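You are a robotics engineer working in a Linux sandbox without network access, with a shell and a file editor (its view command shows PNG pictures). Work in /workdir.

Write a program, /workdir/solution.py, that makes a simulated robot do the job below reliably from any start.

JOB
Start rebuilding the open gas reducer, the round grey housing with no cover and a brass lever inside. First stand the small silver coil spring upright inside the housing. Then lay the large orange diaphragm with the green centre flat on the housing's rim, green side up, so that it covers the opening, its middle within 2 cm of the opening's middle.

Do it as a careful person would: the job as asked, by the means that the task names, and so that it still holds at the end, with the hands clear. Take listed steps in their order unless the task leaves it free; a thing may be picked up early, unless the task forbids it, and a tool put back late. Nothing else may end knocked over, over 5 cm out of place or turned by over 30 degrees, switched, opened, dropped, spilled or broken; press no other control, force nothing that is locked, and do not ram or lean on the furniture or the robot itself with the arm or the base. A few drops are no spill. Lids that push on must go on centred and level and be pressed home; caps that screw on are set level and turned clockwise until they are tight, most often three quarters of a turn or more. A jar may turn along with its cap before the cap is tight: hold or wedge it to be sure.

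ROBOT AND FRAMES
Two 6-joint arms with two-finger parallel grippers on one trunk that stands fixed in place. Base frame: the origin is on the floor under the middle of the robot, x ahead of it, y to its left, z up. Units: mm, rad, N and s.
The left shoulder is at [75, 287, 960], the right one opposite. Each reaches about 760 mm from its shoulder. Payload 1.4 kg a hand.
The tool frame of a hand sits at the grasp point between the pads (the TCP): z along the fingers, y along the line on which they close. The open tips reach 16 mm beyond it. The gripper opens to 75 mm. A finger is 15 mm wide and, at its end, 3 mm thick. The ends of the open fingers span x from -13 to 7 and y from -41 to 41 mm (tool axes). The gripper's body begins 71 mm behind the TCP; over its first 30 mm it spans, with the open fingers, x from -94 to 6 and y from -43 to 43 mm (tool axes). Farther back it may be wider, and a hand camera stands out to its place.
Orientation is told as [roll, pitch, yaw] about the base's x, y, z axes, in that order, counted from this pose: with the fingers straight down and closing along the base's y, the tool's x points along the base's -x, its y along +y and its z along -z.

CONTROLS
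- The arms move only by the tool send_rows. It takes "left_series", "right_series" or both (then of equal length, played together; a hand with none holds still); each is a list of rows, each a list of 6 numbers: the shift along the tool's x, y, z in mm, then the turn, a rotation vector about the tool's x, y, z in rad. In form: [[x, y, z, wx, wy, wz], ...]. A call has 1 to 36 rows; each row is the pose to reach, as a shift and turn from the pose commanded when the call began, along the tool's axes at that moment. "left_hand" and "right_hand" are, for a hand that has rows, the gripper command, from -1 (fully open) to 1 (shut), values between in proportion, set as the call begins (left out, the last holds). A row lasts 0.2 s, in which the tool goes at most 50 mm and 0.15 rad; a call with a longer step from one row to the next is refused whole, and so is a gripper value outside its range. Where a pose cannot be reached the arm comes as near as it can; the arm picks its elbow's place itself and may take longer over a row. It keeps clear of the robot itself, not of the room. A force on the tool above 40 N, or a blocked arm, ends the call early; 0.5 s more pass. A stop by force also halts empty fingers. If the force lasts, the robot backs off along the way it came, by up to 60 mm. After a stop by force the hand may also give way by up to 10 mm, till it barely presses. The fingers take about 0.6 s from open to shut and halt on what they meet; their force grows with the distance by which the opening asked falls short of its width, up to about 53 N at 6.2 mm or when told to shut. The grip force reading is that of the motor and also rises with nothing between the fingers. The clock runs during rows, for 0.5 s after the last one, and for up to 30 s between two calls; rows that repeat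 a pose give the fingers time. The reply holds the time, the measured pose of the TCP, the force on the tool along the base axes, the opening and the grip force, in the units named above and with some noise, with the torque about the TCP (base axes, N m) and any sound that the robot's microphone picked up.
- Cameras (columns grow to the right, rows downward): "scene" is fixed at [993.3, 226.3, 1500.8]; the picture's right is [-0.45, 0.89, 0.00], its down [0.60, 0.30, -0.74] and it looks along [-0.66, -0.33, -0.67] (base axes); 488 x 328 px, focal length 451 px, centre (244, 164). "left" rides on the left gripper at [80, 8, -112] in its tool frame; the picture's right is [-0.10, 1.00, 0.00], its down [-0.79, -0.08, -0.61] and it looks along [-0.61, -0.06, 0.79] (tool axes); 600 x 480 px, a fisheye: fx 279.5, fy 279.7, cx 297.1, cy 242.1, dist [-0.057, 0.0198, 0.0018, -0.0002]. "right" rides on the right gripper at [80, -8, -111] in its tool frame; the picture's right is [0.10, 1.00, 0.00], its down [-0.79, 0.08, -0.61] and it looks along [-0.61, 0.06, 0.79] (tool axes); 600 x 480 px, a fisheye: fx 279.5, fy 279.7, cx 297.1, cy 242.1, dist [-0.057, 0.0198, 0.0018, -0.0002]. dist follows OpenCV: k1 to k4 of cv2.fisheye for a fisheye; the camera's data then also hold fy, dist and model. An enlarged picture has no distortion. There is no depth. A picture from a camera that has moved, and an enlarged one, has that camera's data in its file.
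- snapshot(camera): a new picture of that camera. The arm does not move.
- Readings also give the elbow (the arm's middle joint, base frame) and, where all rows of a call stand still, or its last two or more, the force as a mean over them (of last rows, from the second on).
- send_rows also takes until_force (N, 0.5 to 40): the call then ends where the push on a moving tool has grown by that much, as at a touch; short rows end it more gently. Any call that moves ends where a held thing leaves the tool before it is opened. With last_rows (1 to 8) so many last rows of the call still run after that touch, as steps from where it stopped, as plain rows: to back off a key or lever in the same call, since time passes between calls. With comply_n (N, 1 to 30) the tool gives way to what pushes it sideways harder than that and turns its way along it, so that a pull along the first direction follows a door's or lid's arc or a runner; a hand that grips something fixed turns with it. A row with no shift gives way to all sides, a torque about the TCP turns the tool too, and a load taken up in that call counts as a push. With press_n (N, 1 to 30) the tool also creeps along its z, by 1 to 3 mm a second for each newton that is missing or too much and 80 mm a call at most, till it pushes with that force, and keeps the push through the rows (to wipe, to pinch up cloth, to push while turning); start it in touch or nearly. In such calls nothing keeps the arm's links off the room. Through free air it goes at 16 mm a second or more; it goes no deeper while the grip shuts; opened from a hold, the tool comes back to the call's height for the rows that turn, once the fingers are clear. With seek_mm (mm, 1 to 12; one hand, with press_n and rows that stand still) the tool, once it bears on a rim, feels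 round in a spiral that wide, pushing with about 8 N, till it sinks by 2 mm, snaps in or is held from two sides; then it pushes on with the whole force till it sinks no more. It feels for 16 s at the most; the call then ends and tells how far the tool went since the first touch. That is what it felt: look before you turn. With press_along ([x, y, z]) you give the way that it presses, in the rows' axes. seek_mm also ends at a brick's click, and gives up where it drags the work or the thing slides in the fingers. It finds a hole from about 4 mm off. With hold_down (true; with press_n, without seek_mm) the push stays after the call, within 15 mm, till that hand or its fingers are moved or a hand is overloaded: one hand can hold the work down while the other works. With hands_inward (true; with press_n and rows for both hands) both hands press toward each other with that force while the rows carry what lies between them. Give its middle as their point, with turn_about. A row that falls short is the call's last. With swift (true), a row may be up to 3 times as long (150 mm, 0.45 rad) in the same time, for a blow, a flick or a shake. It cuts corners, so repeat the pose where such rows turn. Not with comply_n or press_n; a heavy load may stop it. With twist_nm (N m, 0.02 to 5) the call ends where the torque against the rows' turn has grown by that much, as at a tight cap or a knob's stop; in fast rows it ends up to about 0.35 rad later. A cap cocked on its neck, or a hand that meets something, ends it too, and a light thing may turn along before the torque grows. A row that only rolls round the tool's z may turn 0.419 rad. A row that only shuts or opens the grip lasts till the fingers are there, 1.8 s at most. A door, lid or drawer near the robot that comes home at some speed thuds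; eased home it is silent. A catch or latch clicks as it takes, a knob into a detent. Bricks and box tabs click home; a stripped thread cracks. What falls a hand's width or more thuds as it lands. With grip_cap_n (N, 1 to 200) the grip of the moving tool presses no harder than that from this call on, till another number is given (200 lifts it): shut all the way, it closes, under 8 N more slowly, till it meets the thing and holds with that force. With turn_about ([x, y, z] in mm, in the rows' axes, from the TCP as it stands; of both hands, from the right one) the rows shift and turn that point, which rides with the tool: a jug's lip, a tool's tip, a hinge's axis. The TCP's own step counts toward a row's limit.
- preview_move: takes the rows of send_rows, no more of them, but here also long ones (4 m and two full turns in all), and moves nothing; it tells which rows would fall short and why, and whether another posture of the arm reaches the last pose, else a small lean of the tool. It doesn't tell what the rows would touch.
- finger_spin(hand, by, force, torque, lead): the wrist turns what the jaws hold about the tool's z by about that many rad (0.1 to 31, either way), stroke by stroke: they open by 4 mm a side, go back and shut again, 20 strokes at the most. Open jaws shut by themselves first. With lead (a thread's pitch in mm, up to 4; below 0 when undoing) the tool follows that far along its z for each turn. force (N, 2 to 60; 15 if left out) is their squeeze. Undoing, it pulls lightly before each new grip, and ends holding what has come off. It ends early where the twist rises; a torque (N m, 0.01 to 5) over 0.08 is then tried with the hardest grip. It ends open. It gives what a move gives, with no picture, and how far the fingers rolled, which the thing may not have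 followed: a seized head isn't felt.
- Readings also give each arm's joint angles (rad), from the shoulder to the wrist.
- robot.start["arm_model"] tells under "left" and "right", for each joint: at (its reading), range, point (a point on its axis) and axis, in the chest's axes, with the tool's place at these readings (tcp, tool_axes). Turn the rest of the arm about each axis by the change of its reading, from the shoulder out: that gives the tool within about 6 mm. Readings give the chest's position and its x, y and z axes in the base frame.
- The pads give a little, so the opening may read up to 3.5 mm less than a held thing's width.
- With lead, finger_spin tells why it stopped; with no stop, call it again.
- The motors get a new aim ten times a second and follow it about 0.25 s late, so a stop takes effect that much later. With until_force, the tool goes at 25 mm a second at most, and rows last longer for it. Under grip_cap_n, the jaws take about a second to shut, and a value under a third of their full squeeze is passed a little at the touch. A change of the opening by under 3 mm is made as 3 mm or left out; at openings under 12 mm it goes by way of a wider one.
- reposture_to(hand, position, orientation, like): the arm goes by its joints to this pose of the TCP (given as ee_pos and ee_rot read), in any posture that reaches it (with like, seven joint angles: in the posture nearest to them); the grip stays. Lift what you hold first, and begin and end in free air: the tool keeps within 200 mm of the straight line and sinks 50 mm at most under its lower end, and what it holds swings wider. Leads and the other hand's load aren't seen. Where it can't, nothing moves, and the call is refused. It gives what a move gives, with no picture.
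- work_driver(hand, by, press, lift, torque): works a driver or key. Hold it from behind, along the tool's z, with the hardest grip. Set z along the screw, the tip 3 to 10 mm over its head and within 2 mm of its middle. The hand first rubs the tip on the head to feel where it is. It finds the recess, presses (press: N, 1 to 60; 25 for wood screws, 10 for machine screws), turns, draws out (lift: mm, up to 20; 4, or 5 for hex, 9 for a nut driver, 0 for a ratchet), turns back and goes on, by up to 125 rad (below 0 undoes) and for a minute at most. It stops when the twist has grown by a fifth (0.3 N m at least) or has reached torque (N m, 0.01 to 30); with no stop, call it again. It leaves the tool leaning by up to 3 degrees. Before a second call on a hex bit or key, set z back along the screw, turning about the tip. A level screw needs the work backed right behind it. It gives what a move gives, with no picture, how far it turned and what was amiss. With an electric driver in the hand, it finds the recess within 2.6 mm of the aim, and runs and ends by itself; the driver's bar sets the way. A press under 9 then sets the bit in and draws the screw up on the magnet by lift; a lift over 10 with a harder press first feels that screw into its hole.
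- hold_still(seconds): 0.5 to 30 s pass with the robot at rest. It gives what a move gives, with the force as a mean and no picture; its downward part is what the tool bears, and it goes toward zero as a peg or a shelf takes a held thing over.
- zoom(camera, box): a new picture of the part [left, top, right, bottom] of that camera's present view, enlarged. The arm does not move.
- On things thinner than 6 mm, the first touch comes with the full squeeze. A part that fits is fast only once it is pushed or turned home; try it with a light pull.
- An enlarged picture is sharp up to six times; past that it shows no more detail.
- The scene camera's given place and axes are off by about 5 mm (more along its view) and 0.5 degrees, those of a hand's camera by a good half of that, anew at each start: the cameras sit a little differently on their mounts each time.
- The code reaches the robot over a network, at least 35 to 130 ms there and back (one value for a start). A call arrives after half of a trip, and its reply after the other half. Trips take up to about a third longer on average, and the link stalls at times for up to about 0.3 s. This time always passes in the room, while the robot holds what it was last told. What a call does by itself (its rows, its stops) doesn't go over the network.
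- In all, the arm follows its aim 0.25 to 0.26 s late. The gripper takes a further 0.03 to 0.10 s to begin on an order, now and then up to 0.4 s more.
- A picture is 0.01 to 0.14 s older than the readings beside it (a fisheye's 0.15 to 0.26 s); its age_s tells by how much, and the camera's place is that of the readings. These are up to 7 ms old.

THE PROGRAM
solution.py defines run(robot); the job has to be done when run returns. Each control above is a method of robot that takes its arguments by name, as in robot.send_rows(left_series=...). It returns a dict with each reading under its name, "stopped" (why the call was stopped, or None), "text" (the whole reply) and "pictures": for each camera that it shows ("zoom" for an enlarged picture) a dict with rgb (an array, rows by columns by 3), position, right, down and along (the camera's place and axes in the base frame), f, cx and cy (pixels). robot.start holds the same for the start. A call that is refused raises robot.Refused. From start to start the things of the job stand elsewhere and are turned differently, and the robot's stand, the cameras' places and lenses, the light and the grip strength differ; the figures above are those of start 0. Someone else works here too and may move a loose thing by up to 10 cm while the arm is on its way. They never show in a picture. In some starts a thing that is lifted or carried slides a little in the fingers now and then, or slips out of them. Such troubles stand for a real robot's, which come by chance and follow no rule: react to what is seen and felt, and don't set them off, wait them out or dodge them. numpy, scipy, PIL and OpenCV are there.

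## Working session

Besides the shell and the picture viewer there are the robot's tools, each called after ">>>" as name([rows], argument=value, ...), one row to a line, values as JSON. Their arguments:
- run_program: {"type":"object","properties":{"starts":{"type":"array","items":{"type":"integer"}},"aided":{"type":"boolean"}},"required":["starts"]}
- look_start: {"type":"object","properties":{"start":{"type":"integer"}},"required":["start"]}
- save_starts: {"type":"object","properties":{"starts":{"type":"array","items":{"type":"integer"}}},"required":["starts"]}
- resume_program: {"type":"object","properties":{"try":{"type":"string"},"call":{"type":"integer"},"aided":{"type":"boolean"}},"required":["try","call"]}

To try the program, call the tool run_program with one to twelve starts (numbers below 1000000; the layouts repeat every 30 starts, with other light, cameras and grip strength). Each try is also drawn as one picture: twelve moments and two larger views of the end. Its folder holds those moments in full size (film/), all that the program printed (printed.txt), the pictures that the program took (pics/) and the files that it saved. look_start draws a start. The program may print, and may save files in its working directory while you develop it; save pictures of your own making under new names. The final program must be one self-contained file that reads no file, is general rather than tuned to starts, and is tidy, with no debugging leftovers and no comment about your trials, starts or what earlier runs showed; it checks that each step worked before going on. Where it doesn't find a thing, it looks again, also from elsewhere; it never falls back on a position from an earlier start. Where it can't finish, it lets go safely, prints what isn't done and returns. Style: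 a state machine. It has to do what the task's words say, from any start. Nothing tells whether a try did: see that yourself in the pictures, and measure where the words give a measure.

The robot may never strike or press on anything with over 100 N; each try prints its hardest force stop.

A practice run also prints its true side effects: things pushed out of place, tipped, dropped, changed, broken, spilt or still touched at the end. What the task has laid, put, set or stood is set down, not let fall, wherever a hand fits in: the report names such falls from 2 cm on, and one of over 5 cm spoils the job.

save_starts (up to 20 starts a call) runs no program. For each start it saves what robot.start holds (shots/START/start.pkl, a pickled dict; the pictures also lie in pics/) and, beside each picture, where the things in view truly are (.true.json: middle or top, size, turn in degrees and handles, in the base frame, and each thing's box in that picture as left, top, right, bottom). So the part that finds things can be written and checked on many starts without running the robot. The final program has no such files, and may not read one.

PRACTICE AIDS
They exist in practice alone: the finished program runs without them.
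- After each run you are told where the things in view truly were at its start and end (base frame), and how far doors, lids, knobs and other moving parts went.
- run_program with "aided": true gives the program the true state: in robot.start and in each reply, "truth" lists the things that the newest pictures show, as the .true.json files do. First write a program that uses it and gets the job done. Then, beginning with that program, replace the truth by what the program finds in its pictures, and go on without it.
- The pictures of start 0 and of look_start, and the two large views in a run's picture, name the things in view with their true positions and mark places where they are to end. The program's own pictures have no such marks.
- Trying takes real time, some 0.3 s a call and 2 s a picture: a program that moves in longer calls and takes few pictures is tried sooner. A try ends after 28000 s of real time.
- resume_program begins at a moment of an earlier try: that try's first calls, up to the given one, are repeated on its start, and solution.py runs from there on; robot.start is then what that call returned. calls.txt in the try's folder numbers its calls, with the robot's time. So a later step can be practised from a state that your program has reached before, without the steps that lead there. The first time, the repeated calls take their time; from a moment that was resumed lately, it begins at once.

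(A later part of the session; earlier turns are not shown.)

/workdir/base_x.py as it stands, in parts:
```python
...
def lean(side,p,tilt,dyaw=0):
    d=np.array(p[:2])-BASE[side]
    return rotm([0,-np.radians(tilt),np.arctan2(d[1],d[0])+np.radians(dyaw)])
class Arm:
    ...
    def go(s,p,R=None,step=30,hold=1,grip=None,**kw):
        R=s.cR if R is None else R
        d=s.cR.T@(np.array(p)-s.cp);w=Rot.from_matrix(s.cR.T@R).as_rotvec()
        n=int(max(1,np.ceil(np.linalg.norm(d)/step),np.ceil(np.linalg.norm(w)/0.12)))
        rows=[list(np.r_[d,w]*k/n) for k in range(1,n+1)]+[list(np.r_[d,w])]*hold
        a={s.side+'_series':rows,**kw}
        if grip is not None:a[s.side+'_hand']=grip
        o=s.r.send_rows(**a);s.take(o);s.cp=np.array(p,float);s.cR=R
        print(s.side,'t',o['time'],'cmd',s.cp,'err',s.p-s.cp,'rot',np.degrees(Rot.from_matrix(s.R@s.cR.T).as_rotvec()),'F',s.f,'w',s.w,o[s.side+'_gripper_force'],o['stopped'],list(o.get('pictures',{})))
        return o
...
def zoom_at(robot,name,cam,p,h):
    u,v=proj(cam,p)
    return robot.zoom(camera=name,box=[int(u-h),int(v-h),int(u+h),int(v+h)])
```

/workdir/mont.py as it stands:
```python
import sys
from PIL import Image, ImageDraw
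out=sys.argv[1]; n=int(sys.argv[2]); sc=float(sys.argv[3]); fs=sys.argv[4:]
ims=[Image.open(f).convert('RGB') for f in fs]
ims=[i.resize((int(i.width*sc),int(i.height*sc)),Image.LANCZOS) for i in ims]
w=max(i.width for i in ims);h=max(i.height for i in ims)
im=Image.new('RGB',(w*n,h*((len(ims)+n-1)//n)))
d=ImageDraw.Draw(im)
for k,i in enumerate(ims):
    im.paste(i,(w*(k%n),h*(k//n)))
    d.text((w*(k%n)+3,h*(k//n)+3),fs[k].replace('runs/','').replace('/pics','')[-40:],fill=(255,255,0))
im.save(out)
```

View /workdir/pics/m.png

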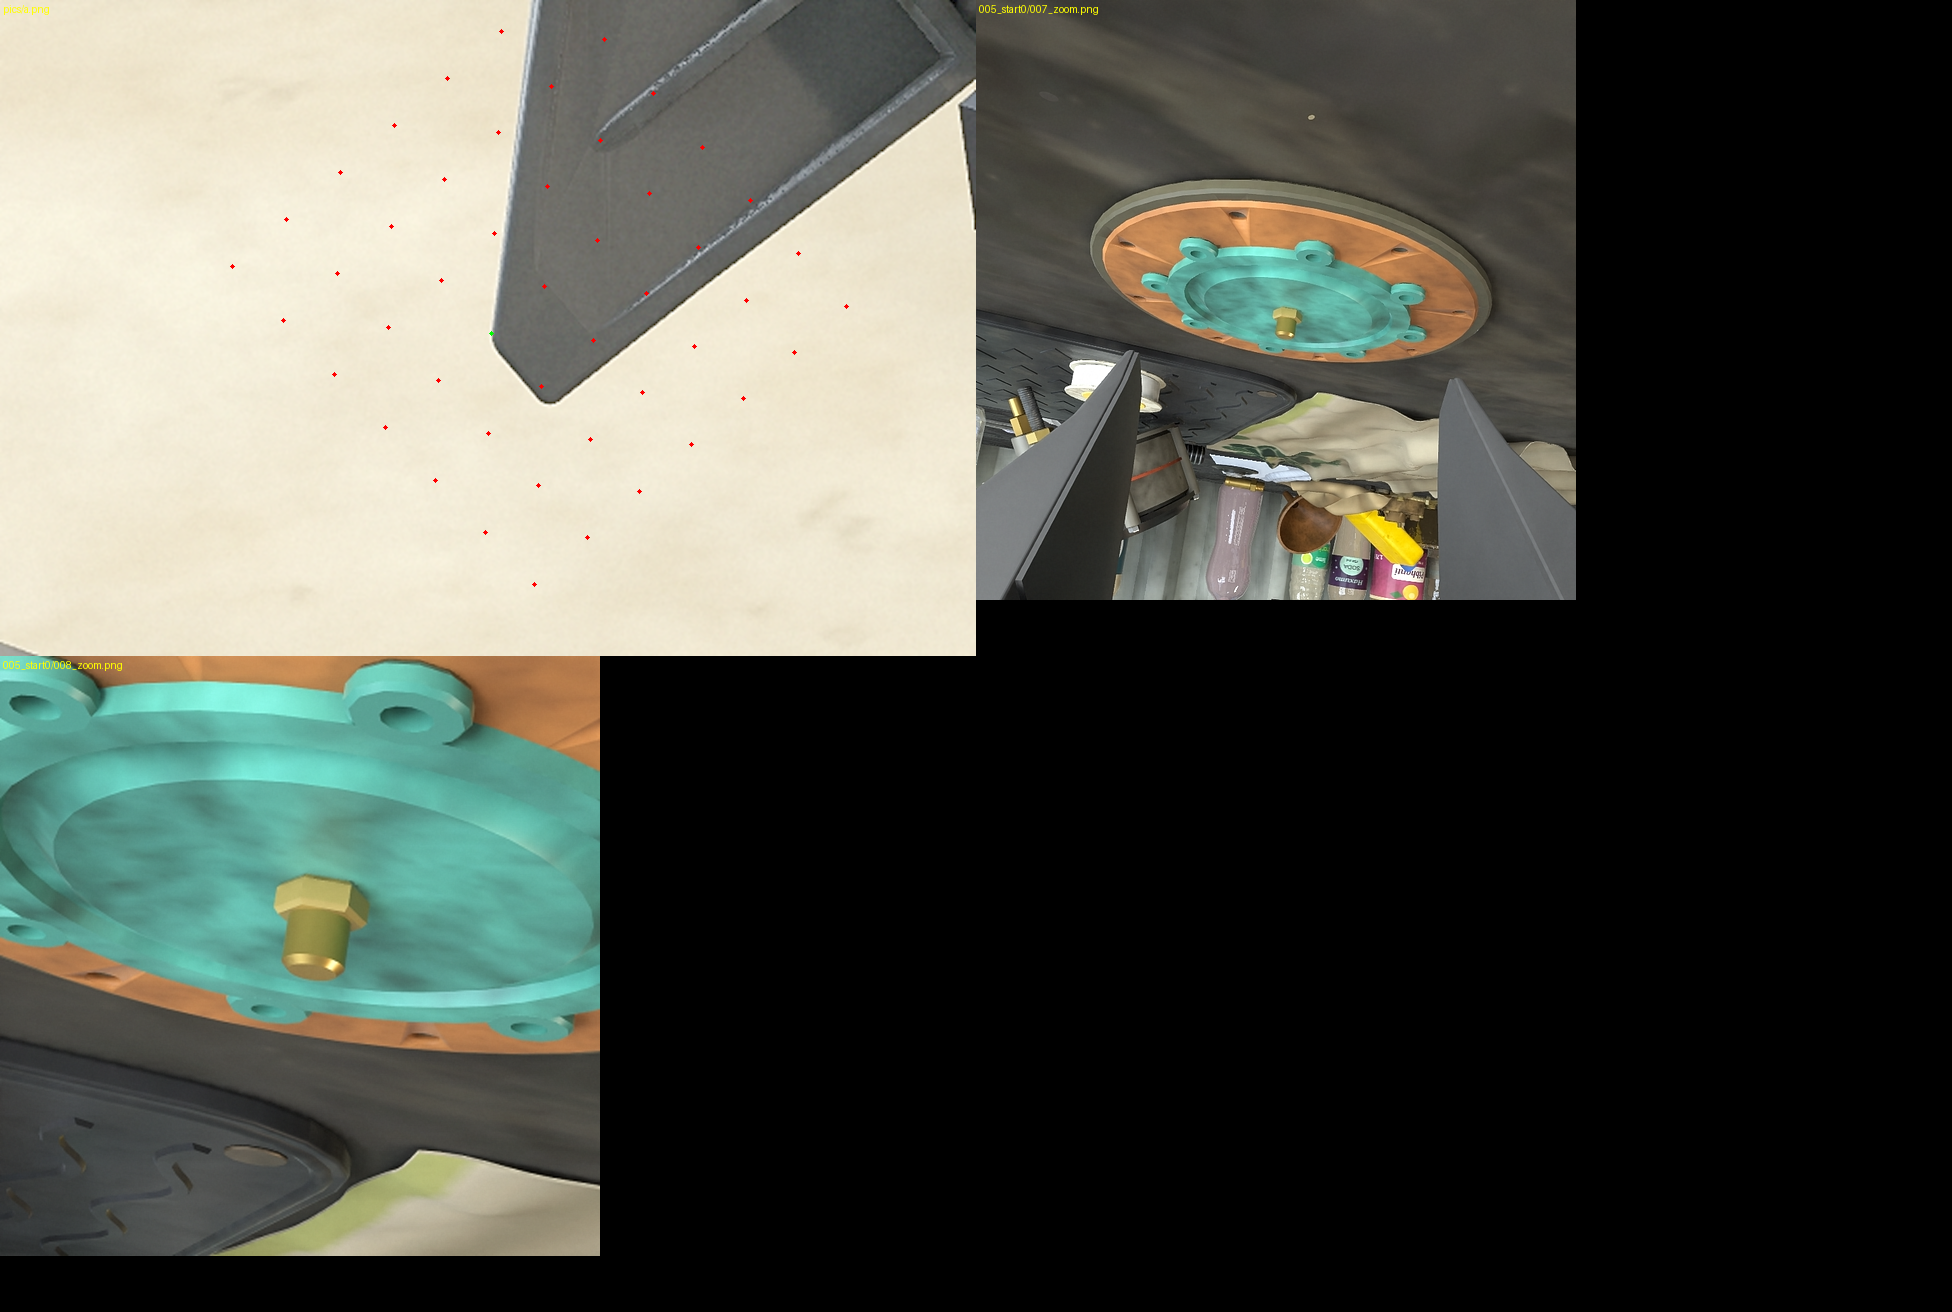

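```bash
cd /workdir; cat > dev.py <<'EOF'
import numpy as np, json, cv2, glob, pickle
from scipy.spatial.transform import Rotation as Rot
from scipy import ndimage as ndi, optimize as opt
np.set_printoptions(precision=2,suppress=True,linewidth=160)
def load(f):
    c=json.load(open(f.replace('.png','.json')))
    c={k:(np.array(v) if isinstance(v,list) else v) for k,v in c.items()}
    c['rgb']=cv2.imread(f)[...,::-1].copy();return c
def proj(c,P):
    d=np.asarray(P)-c['position']
    x,y,z=d@c['right'],d@c['down'],d@c['along']
    if 'dist' in c:
        r=np.hypot(x,y)+1e-9;t=np.arctan2(r,z);k=c['dist'];td=t*(1+k[0]*t**2+k[1]*t**4+k[2]*t**6+k[3]*t**8)
        return np.stack([c['cx']+c['f']*td*x/r,c['cy']+c['fy']*td*y/r],-1)
    return np.stack([c['cx']+c['f']*x/z,c['cy']+c['f']*y/z],-1)
EOF
cat > tmp.py <<'EOF'
from dev import *
import sys
def circ(x,r,z,n=360):
    a=np.arange(n)*2*np.pi/n
    return x[:3]+Rot.from_rotvec([x[3],x[4],0]).apply(np.c_[r*np.cos(a),r*np.sin(a),np.full(n,z)])
def fitpts(c,pts,r,x0):
    def res(x):
        q=proj(c,circ(x,r,0,3000));return [np.min(np.linalg.norm(q-p,axis=1)) for p in pts]
    return opt.least_squares(res,x0,x_scale=[1,1,1,.01,.01],diff_step=None)
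def hough(c,x,rs,zs):
    g=cv2.GaussianBlur(np.log(c['rgb'].astype(np.float32)+10),(0,0),0.8)
    gx=cv2.Sobel(g,-1,1,0)/8;gy=cv2.Sobel(g,-1,0,1)/8
    out=np.zeros((len(zs),len(rs)))
    for i,z in enumerate(zs):
        for j,r in enumerate(rs):
            out[i,j]=score(c,gx,gy,x,r,z)
    return out
def score(c,gx,gy,x,r,z):
    q=proj(c,circ(x,r,z,180));t=np.roll(q,-1,0)-np.roll(q,1,0);t/=np.linalg.norm(t,axis=1)[:,None]
    m=q[:,None].astype(np.float32)
    v=cv2.remap(gx,m,None,1)[:,0]*t[:,1:]-cv2.remap(gy,m,None,1)[:,0]*t[:,:1]
    return np.minimum(np.linalg.norm(v,axis=1),0.08).mean()
def refine(c,x,r,s):
    g=cv2.GaussianBlur(np.log(c['rgb'].astype(np.float32)+10),(0,0),s)
    gx=cv2.Sobel(g,-1,1,0)/8;gy=cv2.Sobel(g,-1,0,1)/8
    sc=np.array([1,1,1,.02,.02])
    o=opt.minimize(lambda d:-score(c,gx,gy,x+d*sc,r,0),np.zeros(5),method='Nelder-Mead',options=dict(initial_simplex=np.r_[np.zeros((1,5)),np.eye(5)*.4]))
    return x+o.x*sc
c=load('runs/004_start0/pics/015_zoom.png')
k=1800/1659
pts=np.array([(1390,1136),(1250,1175),(1142,1355),(1170,1460),(1300,1560),(1400,1575),(1560,1510),(1637,1350),(1600,1240),(1500,1160)])*k-[1200,1200]
o=fitpts(c,pts,76,np.array([494,130,854,0,0.]));x=refine(c,o.x,76,1);print(o.x,x,np.degrees(x[3:]))
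rs=np.arange(50,80,.25);zs=np.arange(4,-30,-.25)
h=hough(c,x,rs,zs)
mx=(h==ndi.maximum_filter(h,5))
for i,j in sorted(zip(*np.nonzero(mx)),key=lambda t:-h[t])[:12]:print(rs[j],zs[i],round(h[i,j],4))
cv2.imwrite('pics/a.png',cv2.resize((h/h.max()*255).astype(np.uint8),None,fx=4,fy=4))
c=load('runs/004_start0/pics/010_zoom.png')
c=load('runs/003_start0/pics/002_zoom.png')
pts=(np.array([(923,300),(950,380),(1040,425),(1110,434),(1230,405),(1325,265),(1290,180),(1150,129),(1020,160),(950,222)])-[732,0])/1.5
o=fitpts(c,pts,69,np.array([523,-190,801,0,0.]));x=o.x;print(o.x,x,np.degrees(x[3:]))
rs=np.arange(25,72,.25);zs=np.arange(14,-4,-.25)
h=hough(c,x,rs,zs)
mx=(h==ndi.maximum_filter(h,5))
for i,j in sorted(zip(*np.nonzero(mx)),key=lambda t:-h[t])[:12]:print(rs[j],zs[i],round(h[i,j],4))
EOF
python3 tmp.py; python3 mont.py pics/m.png 2 1 pics/a.png runs/004_start0/pics/015_zoom.png
```

```text
[496.65 130.43 849.08   0.01   0.  ] [496.59 130.51 849.34   0.01  -0.  ] [ 0.75 -0.22]
73.0 2.25 0.0737
76.0 -0.25 0.0729
69.75 0.0 0.0718
61.25 -6.5 0.0685
70.25 -8.0 0.0602
69.0 -7.0 0.0584
71.75 -2.75 0.0512
78.5 -3.25 0.0509
61.25 -27.0 0.0504
79.25 -8.75 0.0451
77.0 -7.0 0.0447
68.75 -4.5 0.044
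[ 526.03 -177.12  805.17   -0.01   -0.01] [ 526.03 -177.12  805.17   -0.01   -0.01] [-0.33 -0.33]
64.25 2.75 0.08
64.0 2.5 0.08
64.25 2.5 0.08
64.5 2.5 0.08
64.5 2.25 0.08
64.5 2.0 0.08
64.75 2.0 0.08
64.5 1.75 0.08
64.75 1.75 0.08
64.5 1.5 0.08
68.25 1.5 0.08
64.5 1.25 0.08
```

View /workdir/pics/m.png

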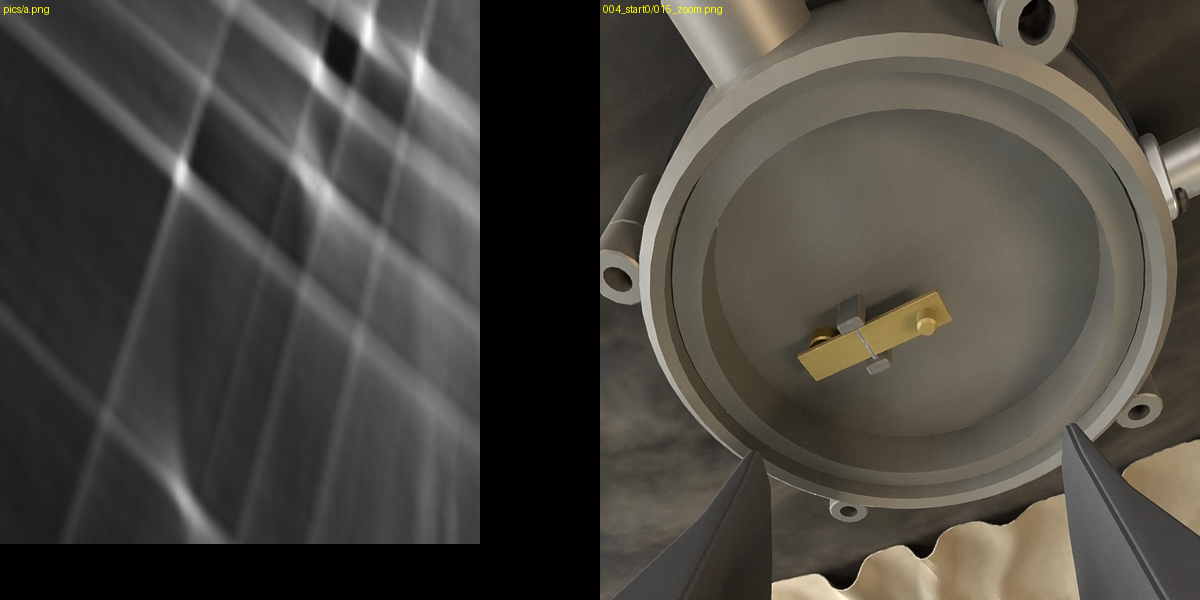

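```bash
cd /workdir; cat base_x.py > solution.py; cat >> solution.py <<'EOF'
def run(robot):
    t={x['name']:x for x in robot.start['truth']}
    D=np.array(t['orange diaphragm']['centre'])
    r=Arm(robot,'right')
    P=D+[-50,-130,60]
    R=lean('right',P,20)
    r.go(P,R,grip=0.3)
    print(r.o['right_joint angles'])
    for d,n in (([0,0,-2],4),([0,0,2],10),([2,0,0],4),([-2,0,0],6),([0,2,0],4),([0,-2,0],6)):
        for k in range(n):
            r.go(r.cp+d,hold=1);print('    ',r.p,r.o['right_joint angles'])
    for k in range(22):
        r.go(r.cp+[0,0,-5],hold=2);print('    ',r.p,r.o['right_joint angles'])
    for k in range(8):
        r.go(r.cp+[0,0,5],hold=2);print('    ',r.p,r.o['right_joint angles'])
EOF
```

```text
(no output)
```

>>> run_program(starts=[4], aided=true)

```text
start 4: the program ran to its end; ended at 71 s after 65 calls; force stops 0; side effects: none; picture: runs/006_start4/film.png
truly, at the start (base frame, mm): idle spring middle [432.0, -103.0, 808.0], turned 142.0 degrees; reducer two top [531.0, 70.0, 830.0], turned 87.0 degrees; orange diaphragm middle [530.0, -110.0, 808.0], turned -90.0 degrees; open reducer rim top [531.0, 70.0, 854.0], turned 122.0 degrees; reducer valve lever middle [530.0, 58.0, 840.0], turned to -0.0 degrees (shut 0.0, open 14.0); flat gas reducer middle [525.0, 86.0, 827.0], turned 87.0 degrees
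truly, at the end (base frame, mm): idle spring middle [432.0, -103.0, 808.0], turned 142.0 degrees; reducer two top [531.0, 70.0, 830.0], turned 87.0 degrees; orange diaphragm middle [530.0, -110.0, 808.0], turned -90.0 degrees; open reducer rim top [531.0, 70.0, 854.0], turned 122.0 degrees; thread tape spool middle [695.0, -240.0, 813.0], turned -80.0 degrees; teal solenoid coil middle [695.0, -352.0, 825.0], turned -125.0 degrees; hex key middle [675.0, -481.0, 807.0], turned -88.0 degrees; black knurled idle screw middle [757.0, -281.0, 912.0], turned 168.0 degrees; reducer valve lever middle [530.0, 58.0, 840.0], turned to -0.0 degrees (shut 0.0, open 14.0); flat gas reducer middle [525.0, 86.0, 827.0], turned 87.0 degrees; knurled coil nut middle [755.0, -410.0, 811.0], turned -90.0 degrees; black-lidded gas reducer middle [833.0, -268.0, 857.0], turned 168.0 degrees; green screwdriver middle [712.0, -566.0, 817.0], turned -107.0 degrees; 19 mm spanner middle [805.0, -538.0, 809.0], turned -87.0 degrees
truly, parts that move: reducer valve lever turns from 0 (shut) to 14 (open) degrees: -0 at the start, -0 to -0 on the way, -0 at the end
0.] err [ 3.   0.4 26.8] rot [-0.31 -0.85 -0.27] F [-2.3  0.8 15.3] w 25.9 0.1 None []
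     [ 479.  -243.6  816.8] [0.138, 0.559, 0.0, 1.778, 0.442, 1.58, -0.003]
right t 58.3 cmd [ 476. -244.  785.] err [ 2.9  0.7 31.5] rot [-0.3  -0.96 -0.21] F [-2.7  0.1 16.1] w 25.8 0.0 None []
     [ 478.9 -243.3  816.5] [0.138, 0.56, 0.0, 1.778, 0.44, 1.58, -0.003]
right t 59.4 cmd [ 476. -244.  780.] err [ 2.8  0.2 36.4] rot [-0.3  -0.96 -0.27] F [-3.7  0.2 19.1] w 25.8 0.1 None []
     [ 478.8 -243.8  816.4] [0.138, 0.56, 0.0, 1.778, 0.438, 1.58, -0.003]
right t 60.6 cmd [ 476. -244.  775.] err [ 2.8  0.2 41. ] rot [-0.4  -0.98 -0.31] F [-5.2  0.3 22.1] w 25.8 0.0 None []
     [ 478.8 -243.8  816. ] [0.138, 0.56, 0.0, 1.78, 0.435, 1.58, -0.003]
right t 61.8 cmd [ 476. -244.  770.] err [ 2.9  0.1 45.7] rot [-0.4  -1.04 -0.37] F [-4.8  0.3 25.6] w 25.8 0.0 None []
     [ 478.9 -243.9  815.7] [0.136, 0.56, 0.0, 1.782, 0.433, 1.58, -0.003]
right t 62.9 cmd [ 476. -244.  775.] err [ 2.8  0.2 41. ] rot [-0.4  -1.04 -0.37] F [-4.7  0.2 21.5] w 25.8 0.1 None []
     [ 478.8 -243.8  816. ] [0.138, 0.56, 0.0, 1.782, 0.435, 1.58, -0.003]
right t 64.1 cmd [ 476. -244.  780.] err [ 2.8  0.3 36.2] rot [-0.4  -1.04 -0.37] F [-3.7  0.9 19.6] w 25.8 0.1 None []
     [ 478.8 -243.7  816.2] [0.138, 0.559, 0.0, 1.782, 0.435, 1.58, -0.003]
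right t 65.3 cmd [ 476. -244.  785.] err [ 2.8  0.2 31.5] rot [-0.4  -1.04 -0.37] F [-2.9  1.  15.5] w 25.8 0.1 None []
     [ 478.8 -243.8  816.5] [0.136, 0.559, 0.0, 1.782, 0.435, 1.58, -0.003]
right t 66.5 cmd [ 476. -244.  790.] err [ 2.7  0.2 27. ] rot [-0.4  -1.04 -0.37] F [-2.8  1.3 14.6] w 25.8 0.0 None []
     [ 478.7 -243.8  817. ] [0.138, 0.557, 0.0, 1.782, 0.436, 1.58, -0.003]
right t 67.6 cmd [ 476. -244.  795.] err [ 2.7  0.2 22.3] rot [-0.4  -1.04 -0.37] F [-1.7 -0.1 10.9] w 25.8 0.0 None []
     [ 478.7 -243.8  817.3] [0.138, 0.557, 0.0, 1.782, 0.436, 1.58, -0.003]
right t 68.8 cmd [ 476. -244.  800.] err [ 2.7  0.3 17.6] rot [-0.4  -1.04 -0.37] F [-1.   0.2  9.3] w 25.8 0.1 None []
     [ 478.7 -243.7  817.6] [0.138, 0.555, 0.0, 1.78, 0.438, 1.58, -0.003]
right t 70.0 cmd [ 476. -244.  805.] err [ 2.7  0.4 12.8] rot [-0.4  -1.04 -0.37] F [-2.6  0.2  7.2] w 25.8 0.1 None []
     [ 478.7 -243.6  817.8] [0.138, 0.555, 0.0, 1.78, 0.44, 1.58, -0.003]
right t 71.2 cmd [ 476. -244.  810.] err [2.6 0.5 8.2] rot [-0.34 -1.03 -0.23] F [-3.4 -0.4  3.3] w 25.9 0.1 None []
     [ 478.6 -243.5  818.2] [0.138, 0.555, 0.0, 1.78, 0.44, 1.58, -0.003]
```

```bash
cd /workdir; cat runs/006_start4/printed.txt | tail -n +3 | paste - - | sed 's/right t [0-9.]* //; s/w 26.*None \[\]//; s/  */ /g; s/rot \[[^]]*\]//; s/, 0.0,/,/'
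```

```text
cmd [ 480. -240. 866.] err [-2.5 -0.2 1.6]  F [-3.5 0.1 0.4] w 25.9 0.0 None []	 [ 477.5 -240.2 867.6] [0.145, 0.485, 1.669, 0.637, 1.581, 0.005]
cmd [ 480. -240. 864.] err [-1.7 -0.1 3.2]  F [-2.8 -0.2 1.5] w 25.9 0.0 None []	 [ 478.3 -240.1 867.2] [0.147, 0.487, 1.669, 0.632, 1.581, 0.005]
cmd [ 480. -240. 862.] err [-0.5 0.4 4.4]  F [-1.3 -0.1 0. ] w 25.9 0.1 None []	 [ 479.5 -239.6 866.4] [0.147, 0.49, 1.67, 0.627, 1.581, 0.005]
cmd [ 480. -240. 860.] err [0.5 0.2 5.5]  F [-0.9 0.4 1.7] w 25.9 0.0 None []	 [ 480.5 -239.8 865.5] [0.145, 0.492, 1.67, 0.621, 1.581, 0.005]
cmd [ 480. -240. 862.] err [0.5 0. 3.5]  F [0.1 0.8 1.5] w 25.9 0.2 None []	 [ 480.5 -240. 865.5] [0.145, 0.492, 1.67, 0.621, 1.581, 0.005]
cmd [ 480. -240. 864.] err [ 0.5 -0.1 1.6]  F [-2.5 -0.2 -0.1] w 25.9 0.1 None []	 [ 480.5 -240.1 865.6] [0.145, 0.492, 1.669, 0.621, 1.581, 0.005]
cmd [ 480. -240. 866.] err [-0.8 -0.1 -0.6]  F [-2.4 -0.3 -0.7] w 25.9 0.0 None []	 [ 479.2 -240.1 865.4] [0.145, 0.492, 1.669, 0.628, 1.581, 0.005]
cmd [ 480. -240. 868.] err [-2. -0.2 -2.7]  F [-2.8 -0.3 -1.5] w 25.9 0.0 None []	 [ 478. -240.2 865.3] [0.145, 0.492, 1.669, 0.634, 1.581, 0.005]
cmd [ 480. -240. 870.] err [-1.4 0.1 -2.3]  F [-1.8 -0.6 -1.1] w 25.9 0.0 None []	 [ 478.6 -239.9 867.7] [0.145, 0.492, 1.66, 0.644, 1.581, 0.005]
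cmd [ 480. -240. 872.] err [-2.3 -0.5 -4.3]  F [-2.9 -0.4 -2.5] w 25.9 0.1 None []	 [ 477.7 -240.5 867.7] [0.145, 0.492, 1.658, 0.648, 1.581, 0.005]
cmd [ 480. -240. 874.] err [-2.1 -0.4 -4.6]  F [-1.9 -0.5 -1.9] w 25.9 0.0 None []	 [ 477.9 -240.4 869.4] [0.145, 0.492, 1.651, 0.658, 1.581, 0.005]
cmd [ 480. -240. 876.] err [-2.2 -0.4 -5.8]  F [-1.8 -0.2 -1.8] w 25.9 0.1 None []	 [ 477.8 -240.4 870.2] [0.145, 0.492, 1.646, 0.665, 1.581, 0.005]
cmd [ 480. -240. 878.] err [-2.6 -0.3 -6.9]  F [-0.7 0.5 -2.2] w 25.9 0.0 None []	 [ 477.4 -240.3 871.1] [0.145, 0.492, 1.644, 0.67, 1.581, 0.005]
cmd [ 480. -240. 880.] err [-1.9 -0.1 -6.6]  F [ 0.6 0.8 -2.9] w 25.9 0.0 None []	 [ 478.1 -240.1 873.4] [0.145, 0.49, 1.635, 0.677, 1.58, 0.005]
cmd [ 482. -240. 880.] err [-1.6 0.1 -3.9]  F [-1.9 0.5 -2.4] w 25.9 0.0 None []	 [ 480.4 -239.9 876.1] [0.145, 0.492, 1.623, 0.682, 1.58, 0.005]
cmd [ 484. -240. 880.] err [-1.2 0.1 -1.4]  F [-3.2 -0.1 -1.4] w 25.9 0.1 None []	 [ 482.8 -239.9 878.6] [0.145, 0.492, 1.614, 0.686, 1.58, 0.005]
cmd [ 486. -240. 880.] err [-0.4 0.5 2.2]  F [-4.4 0.1 -1.4] w 25.9 0.1 None []	 [ 485.6 -239.5 882.2] [0.145, 0.492, 1.599, 0.693, 1.58, 0.003]
cmd [ 488. -240. 880.] err [-0.2 0.6 1.9]  F [-5.6 0.2 0.1] w 25.9 0.0 None []	 [ 487.8 -239.4 881.9] [0.143, 0.499, 1.588, 0.695, 1.58, 0.003]
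cmd [ 486. -240. 880.] err [1.8 0.6 2. ]  F [0.9 0.4 0.8] w 25.9 0.1 None []	 [ 487.8 -239.4 882. ] [0.143, 0.499, 1.59, 0.695, 1.58, 0.003]
cmd [ 484. -240. 880.] err [ 0.4 0.2 -0.6]  F [2.4 0.4 1.2] w 25.9 0.0 None []	 [ 484.4 -239.8 879.4] [0.145, 0.499, 1.599, 0.695, 1.58, 0.003]
cmd [ 482. -240. 880.] err [ 0.3 -0.1 -2.7]  F [4. 1.2 0.3] w 25.9 0.1 None []	 [ 482.3 -240.1 877.3] [0.145, 0.499, 1.607, 0.695, 1.58, 0.003]
cmd [ 480. -240. 880.] err [ 0.5 0.1 -3.7]  F [4.6 1.1 0.6] w 25.9 0.1 None []	 [ 480.5 -239.9 876.3] [0.145, 0.496, 1.616, 0.693, 1.58, 0.003]
cmd [ 478. -240. 880.] err [-0.5 -0.2 -3.9]  F [ 4.8 -0.3 1. ] w 25.9 0.0 None []	 [ 477.5 -240.2 876.1] [0.145, 0.487, 1.628, 0.689, 1.58, 0.003]
cmd [ 476. -240. 880.] err [-0.6 -0.3 -3.9]  F [2.8 0.5 0.4] w 25.9 0.0 None []	 [ 475.4 -240.3 876.1] [0.147, 0.478, 1.642, 0.684, 1.581, 0.003]
cmd [ 476. -238. 880.] err [-0.8 -1.2 -3.9]  F [3.9 0.1 0.7] w 25.9 0.0 None []	 [ 475.2 -239.2 876.1] [0.148, 0.478, 1.642, 0.684, 1.581, 0.005]
cmd [ 476. -236. 880.] err [-0.9 -1.6 -3.7]  F [8. 1.8 0.1] w 25.9 0.1 None []	 [ 475.1 -237.6 876.3] [0.152, 0.478, 1.642, 0.684, 1.581, 0.007]
cmd [ 476. -234. 880.] err [-1.4 -1.8 -3.9]  F [ 2.4 -0.3 -1.1] w 25.9 0.0 None []	 [ 474.6 -235.8 876.1] [0.155, 0.478, 1.642, 0.684, 1.581, 0.01]
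cmd [ 476. -232. 880.] err [-1.8 -1.8 -3.9]  F [ 2.8 -0.7 0.1] w 25.9 0.0 None []	 [ 474.2 -233.8 876.1] [0.161, 0.478, 1.642, 0.684, 1.581, 0.016]
cmd [ 476. -234. 880.] err [-1.4 -0.4 -3.7]  F [ 3.2 0.4 -0.1] w 25.9 0.0 None []	 [ 474.6 -234.4 876.3] [0.159, 0.478, 1.642, 0.684, 1.581, 0.016]
cmd [ 476. -236. 880.] err [-1.4 0.5 -3.8]  F [3.6 0.7 0.9] w 25.9 0.1 None []	 [ 474.6 -235.5 876.2] [0.157, 0.478, 1.642, 0.684, 1.581, 0.014]
cmd [ 476. -238. 880.] err [-1. 1.3 -3.7]  F [ 4.7 0.5 -0.5] w 25.9 0.1 None []	 [ 475. -236.7 876.3] [0.154, 0.478, 1.642, 0.684, 1.581, 0.012]
cmd [ 476. -240. 880.] err [-0.8 1. -3.5]  F [ 3.9 0. -0.3] w 25.9 0.1 None []	 [ 475.2 -239. 876.5] [0.148, 0.478, 1.642, 0.684, 1.58, 0.009]
cmd [ 476. -242. 880.] err [-0.5 0.4 -3.6]  F [ 5.2 1.1 -0.3] w 25.9 0.0 None []	 [ 475.5 -241.6 876.4] [0.143, 0.476, 1.644, 0.684, 1.58, 0.003]
cmd [ 476. -244. 880.] err [-1. 0.2 -3. ]  F [ 5.2 1.6 -0.1] w 25.9 0.0 None []	 [ 475. -243.8 877. ] [0.138, 0.475, 1.646, 0.682, 1.58, -0.002]
cmd [ 476. -244. 875.] err [-0.2 0. -1.4]  F [ 3.9 1. -0.2] w 25.9 0.0 None []	 [ 475.8 -244. 873.6] [0.138, 0.475, 1.66, 0.665, 1.58, -0.002]
cmd [ 476. -244. 870.] err [-0.1 -0.1 1.2]  F [1.6 0.5 1.4] w 25.9 0.2 None []	 [ 475.9 -244.1 871.2] [0.138, 0.475, 1.67, 0.648, 1.58, -0.002]
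cmd [ 476. -244. 865.] err [1.3 0.1 4.6]  F [0.2 0.6 1.4] w 25.9 0.1 None []	 [ 477.3 -243.9 869.6] [0.138, 0.475, 1.677, 0.632, 1.58, -0.002]
cmd [ 476. -244. 860.] err [1.3 0.4 6.4]  F [0.1 1.1 1.5] w 25.9 0.0 None []	 [ 477.3 -243.6 866.4] [0.138, 0.475, 1.691, 0.613, 1.58, -0.003]
cmd [ 476. -244. 855.] err [1.2 0.4 6.4]  F [-0.3 0.5 1.7] w 25.9 0.1 None []	 [ 477.2 -243.6 861.4] [0.138, 0.483, 1.702, 0.595, 1.58, -0.002]
cmd [ 476. -244. 850.] err [1.9 0.5 5.5]  F [1. 0.3 1.2] w 25.9 0.0 None []	 [ 477.9 -243.5 855.5] [0.138, 0.494, 1.71, 0.576, 1.58, -0.002]
cmd [ 476. -244. 845.] err [1.7 0.2 6.4]  F [ 0.2 -0.1 2.2] w 25.9 0.0 None []	 [ 477.7 -243.8 851.4] [0.138, 0.499, 1.721, 0.56, 1.58, -0.003]
cmd [ 476. -244. 840.] err [1.6 0.2 5.9]  F [0. 0.4 1.8] w 25.9 0.1 None []	 [ 477.6 -243.8 845.9] [0.138, 0.508, 1.731, 0.543, 1.58, -0.003]
cmd [ 476. -244. 835.] err [1.8 0.5 5.8]  F [-0.2 1.2 1.4] w 25.9 0.1 None []	 [ 477.8 -243.5 840.8] [0.138, 0.517, 1.74, 0.525, 1.58, -0.002]
cmd [ 476. -244. 830.] err [2. 0.1 6.2]  F [0.2 1.1 1. ] w 25.9 0.0 None []	 [ 478. -243.9 836.2] [0.136, 0.524, 1.747, 0.508, 1.578, -0.003]
cmd [ 476. -244. 825.] err [1.8 0.7 5.5]  F [0.4 0.3 1.4] w 25.9 0.0 None []	 [ 477.8 -243.3 830.5] [0.138, 0.534, 1.758, 0.49, 1.58, -0.002]
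cmd [ 476. -244. 820.] err [1.5 0.8 6.6]  F [ 0.1 -0.5 2.3] w 25.9 0.2 None []	 [ 477.5 -243.2 826.6] [0.138, 0.539, 1.766, 0.475, 1.58, -0.002]
cmd [ 476. -244. 815.] err [2.3 0.3 6.3]  F [-0.3 0. 1.6] w 25.9 0.1 None []	 [ 478.3 -243.7 821.3] [0.136, 0.55, 1.772, 0.457, 1.578, -0.003]
cmd [ 476. -244. 810.] err [2.9 0.2 8.3]  F [0.6 0.7 5.5] w 25.9 0.2 None []	 [ 478.9 -243.8 818.3] [0.138, 0.557, 1.775, 0.447, 1.58, -0.003]
cmd [ 476. -244. 805.] err [ 2.9 0.2 13. ]  F [-1.1 0. 6.4] w 25.9 0.1 None []	 [ 478.9 -243.8 818. ] [0.138, 0.559, 1.775, 0.445, 1.58, -0.003]
cmd [ 476. -244. 800.] err [ 2.9 0.3 17.7]  F [-0.6 -0.2 8.4] w 25.9 0.1 None []	 [ 478.9 -243.7 817.7] [0.138, 0.559, 1.777, 0.443, 1.58, -0.003]
cmd [ 476. -244. 795.] err [ 2.9 0.3 22.3]  F [-1.4 1.2 11.4] w 25.9 0.0 None []	 [ 478.9 -243.7 817.3] [0.138, 0.559, 1.777, 0.443, 1.58, -0.003]
cmd [ 476. -244. 790.] err [ 3. 0.4 26.8]  F [-2.3 0.8 15.3] w 25.9 0.1 None []	 [ 479. -243.6 816.8] [0.138, 0.559, 1.778, 0.442, 1.58, -0.003]
cmd [ 476. -244. 785.] err [ 2.9 0.7 31.5]  F [-2.7 0.1 16.1] w 25.8 0.0 None []	 [ 478.9 -243.3 816.5] [0.138, 0.56, 1.778, 0.44, 1.58, -0.003]
cmd [ 476. -244. 780.] err [ 2.8 0.2 36.4]  F [-3.7 0.2 19.1] w 25.8 0.1 None []	 [ 478.8 -243.8 816.4] [0.138, 0.56, 1.778, 0.438, 1.58, -0.003]
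cmd [ 476. -244. 775.] err [ 2.8 0.2 41. ]  F [-5.2 0.3 22.1] w 25.8 0.0 None []	 [ 478.8 -243.8 816. ] [0.138, 0.56, 1.78, 0.435, 1.58, -0.003]
cmd [ 476. -244. 770.] err [ 2.9 0.1 45.7]  F [-4.8 0.3 25.6] w 25.8 0.0 None []	 [ 478.9 -243.9 815.7] [0.136, 0.56, 1.782, 0.433, 1.58, -0.003]
cmd [ 476. -244. 775.] err [ 2.8 0.2 41. ]  F [-4.7 0.2 21.5] w 25.8 0.1 None []	 [ 478.8 -243.8 816. ] [0.138, 0.56, 1.782, 0.435, 1.58, -0.003]
cmd [ 476. -244. 780.] err [ 2.8 0.3 36.2]  F [-3.7 0.9 19.6] w 25.8 0.1 None []	 [ 478.8 -243.7 816.2] [0.138, 0.559, 1.782, 0.435, 1.58, -0.003]
cmd [ 476. -244. 785.] err [ 2.8 0.2 31.5]  F [-2.9 1. 15.5] w 25.8 0.1 None []	 [ 478.8 -243.8 816.5] [0.136, 0.559, 1.782, 0.435, 1.58, -0.003]
cmd [ 476. -244. 790.] err [ 2.7 0.2 27. ]  F [-2.8 1.3 14.6] w 25.8 0.0 None []	 [ 478.7 -243.8 817. ] [0.138, 0.557, 1.782, 0.436, 1.58, -0.003]
cmd [ 476. -244. 795.] err [ 2.7 0.2 22.3]  F [-1.7 -0.1 10.9] w 25.8 0.0 None []	 [ 478.7 -243.8 817.3] [0.138, 0.557, 1.782, 0.436, 1.58, -0.003]
cmd [ 476. -244. 800.] err [ 2.7 0.3 17.6]  F [-1. 0.2 9.3] w 25.8 0.1 None []	 [ 478.7 -243.7 817.6] [0.138, 0.555, 1.78, 0.438, 1.58, -0.003]
cmd [ 476. -244. 805.] err [ 2.7 0.4 12.8]  F [-2.6 0.2 7.2] w 25.8 0.1 None []	 [ 478.7 -243.6 817.8] [0.138, 0.555, 1.78, 0.44, 1.58, -0.003]
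cmd [ 476. -244. 810.] err [2.6 0.5 8.2]  F [-3.4 -0.4 3.3] w 25.9 0.1 None []	 [ 478.6 -243.5 818.2] [0.138, 0.555, 1.78, 0.44, 1.58, -0.003]
```

```bash
cd /workdir; sed -i 's/^        print(s.side/        if VERB: print(s.side/; s/^R0=/VERB=False\nR0=/' base_x.py; cat base_x.py > solution.py; cat >> solution.py <<'EOF'
def run(robot):
    rng=np.random.default_rng(int(abs(robot.start['pictures']['scene']['position'][0])*10))
    T={x['name']:x for x in robot.start['truth']}
    data=[]
    def pos(n): return np.array(T[n].get('centre',T[n].get('top')))
    def keep(tag,o,a=None):
        T.update({x['name']:x for x in o['truth']})
        c=list(o['pictures'].values())[0]
        data.append(dict(tag=tag,cam=c,truth=dict(T),p=a and a.p,R=a and a.R,w=a and a.w,side=a and a.side))
        return c
    sc=robot.start['pictures']['scene']
    r=Arm(robot,'right');l=Arm(robot,'left')
    for y in (-180,-20):
        keep('tile',zoom_at(robot,'scene',sc,[450,y,808],55))
    keep('hzoom',zoom_at(robot,'scene',sc,pos('open reducer rim'),55))
    for a in (r,l): keep('tips',robot.zoom(camera=a.side,box=[200,130,400,330]),a)
    tilt=rng.uniform(22,32)
    for h,g in ((70,-1),(35,-0.2)):
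        S=pos('idle spring');r.go(S+[0,0,h],lean('right',S,tilt),grip=g,hold=3)
        c=keep('spring',robot.snapshot(camera='right'),r)
        keep('springz',zoom_at(robot,'right',c,pos('idle spring'),50),r)
    r.go(r.cp+[0,0,40])
    for h,g in ((70,0.2),(35,0.2)):
        S=pos('orange diaphragm');r.go(S+[0,0,h],lean('right',S,tilt),grip=g,hold=3)
        c=keep('dia',robot.snapshot(camera='right'),r)
    r.go(r.cp+[0,0,40]);r.go([330,-300,950],lean('right',[330,-300],10))
    tilt=rng.uniform(22,32)
    for h,g in ((70,0.5),(35,0.5)):
        S=pos('open reducer rim');l.go(S+[0,0,h],lean('left',S,tilt),grip=g,hold=3)
        c=keep('hou',robot.snapshot(camera='left'),l)
    pickle.dump(data,open('data.pkl','wb'))
EOF
```

```text
(no output)
```

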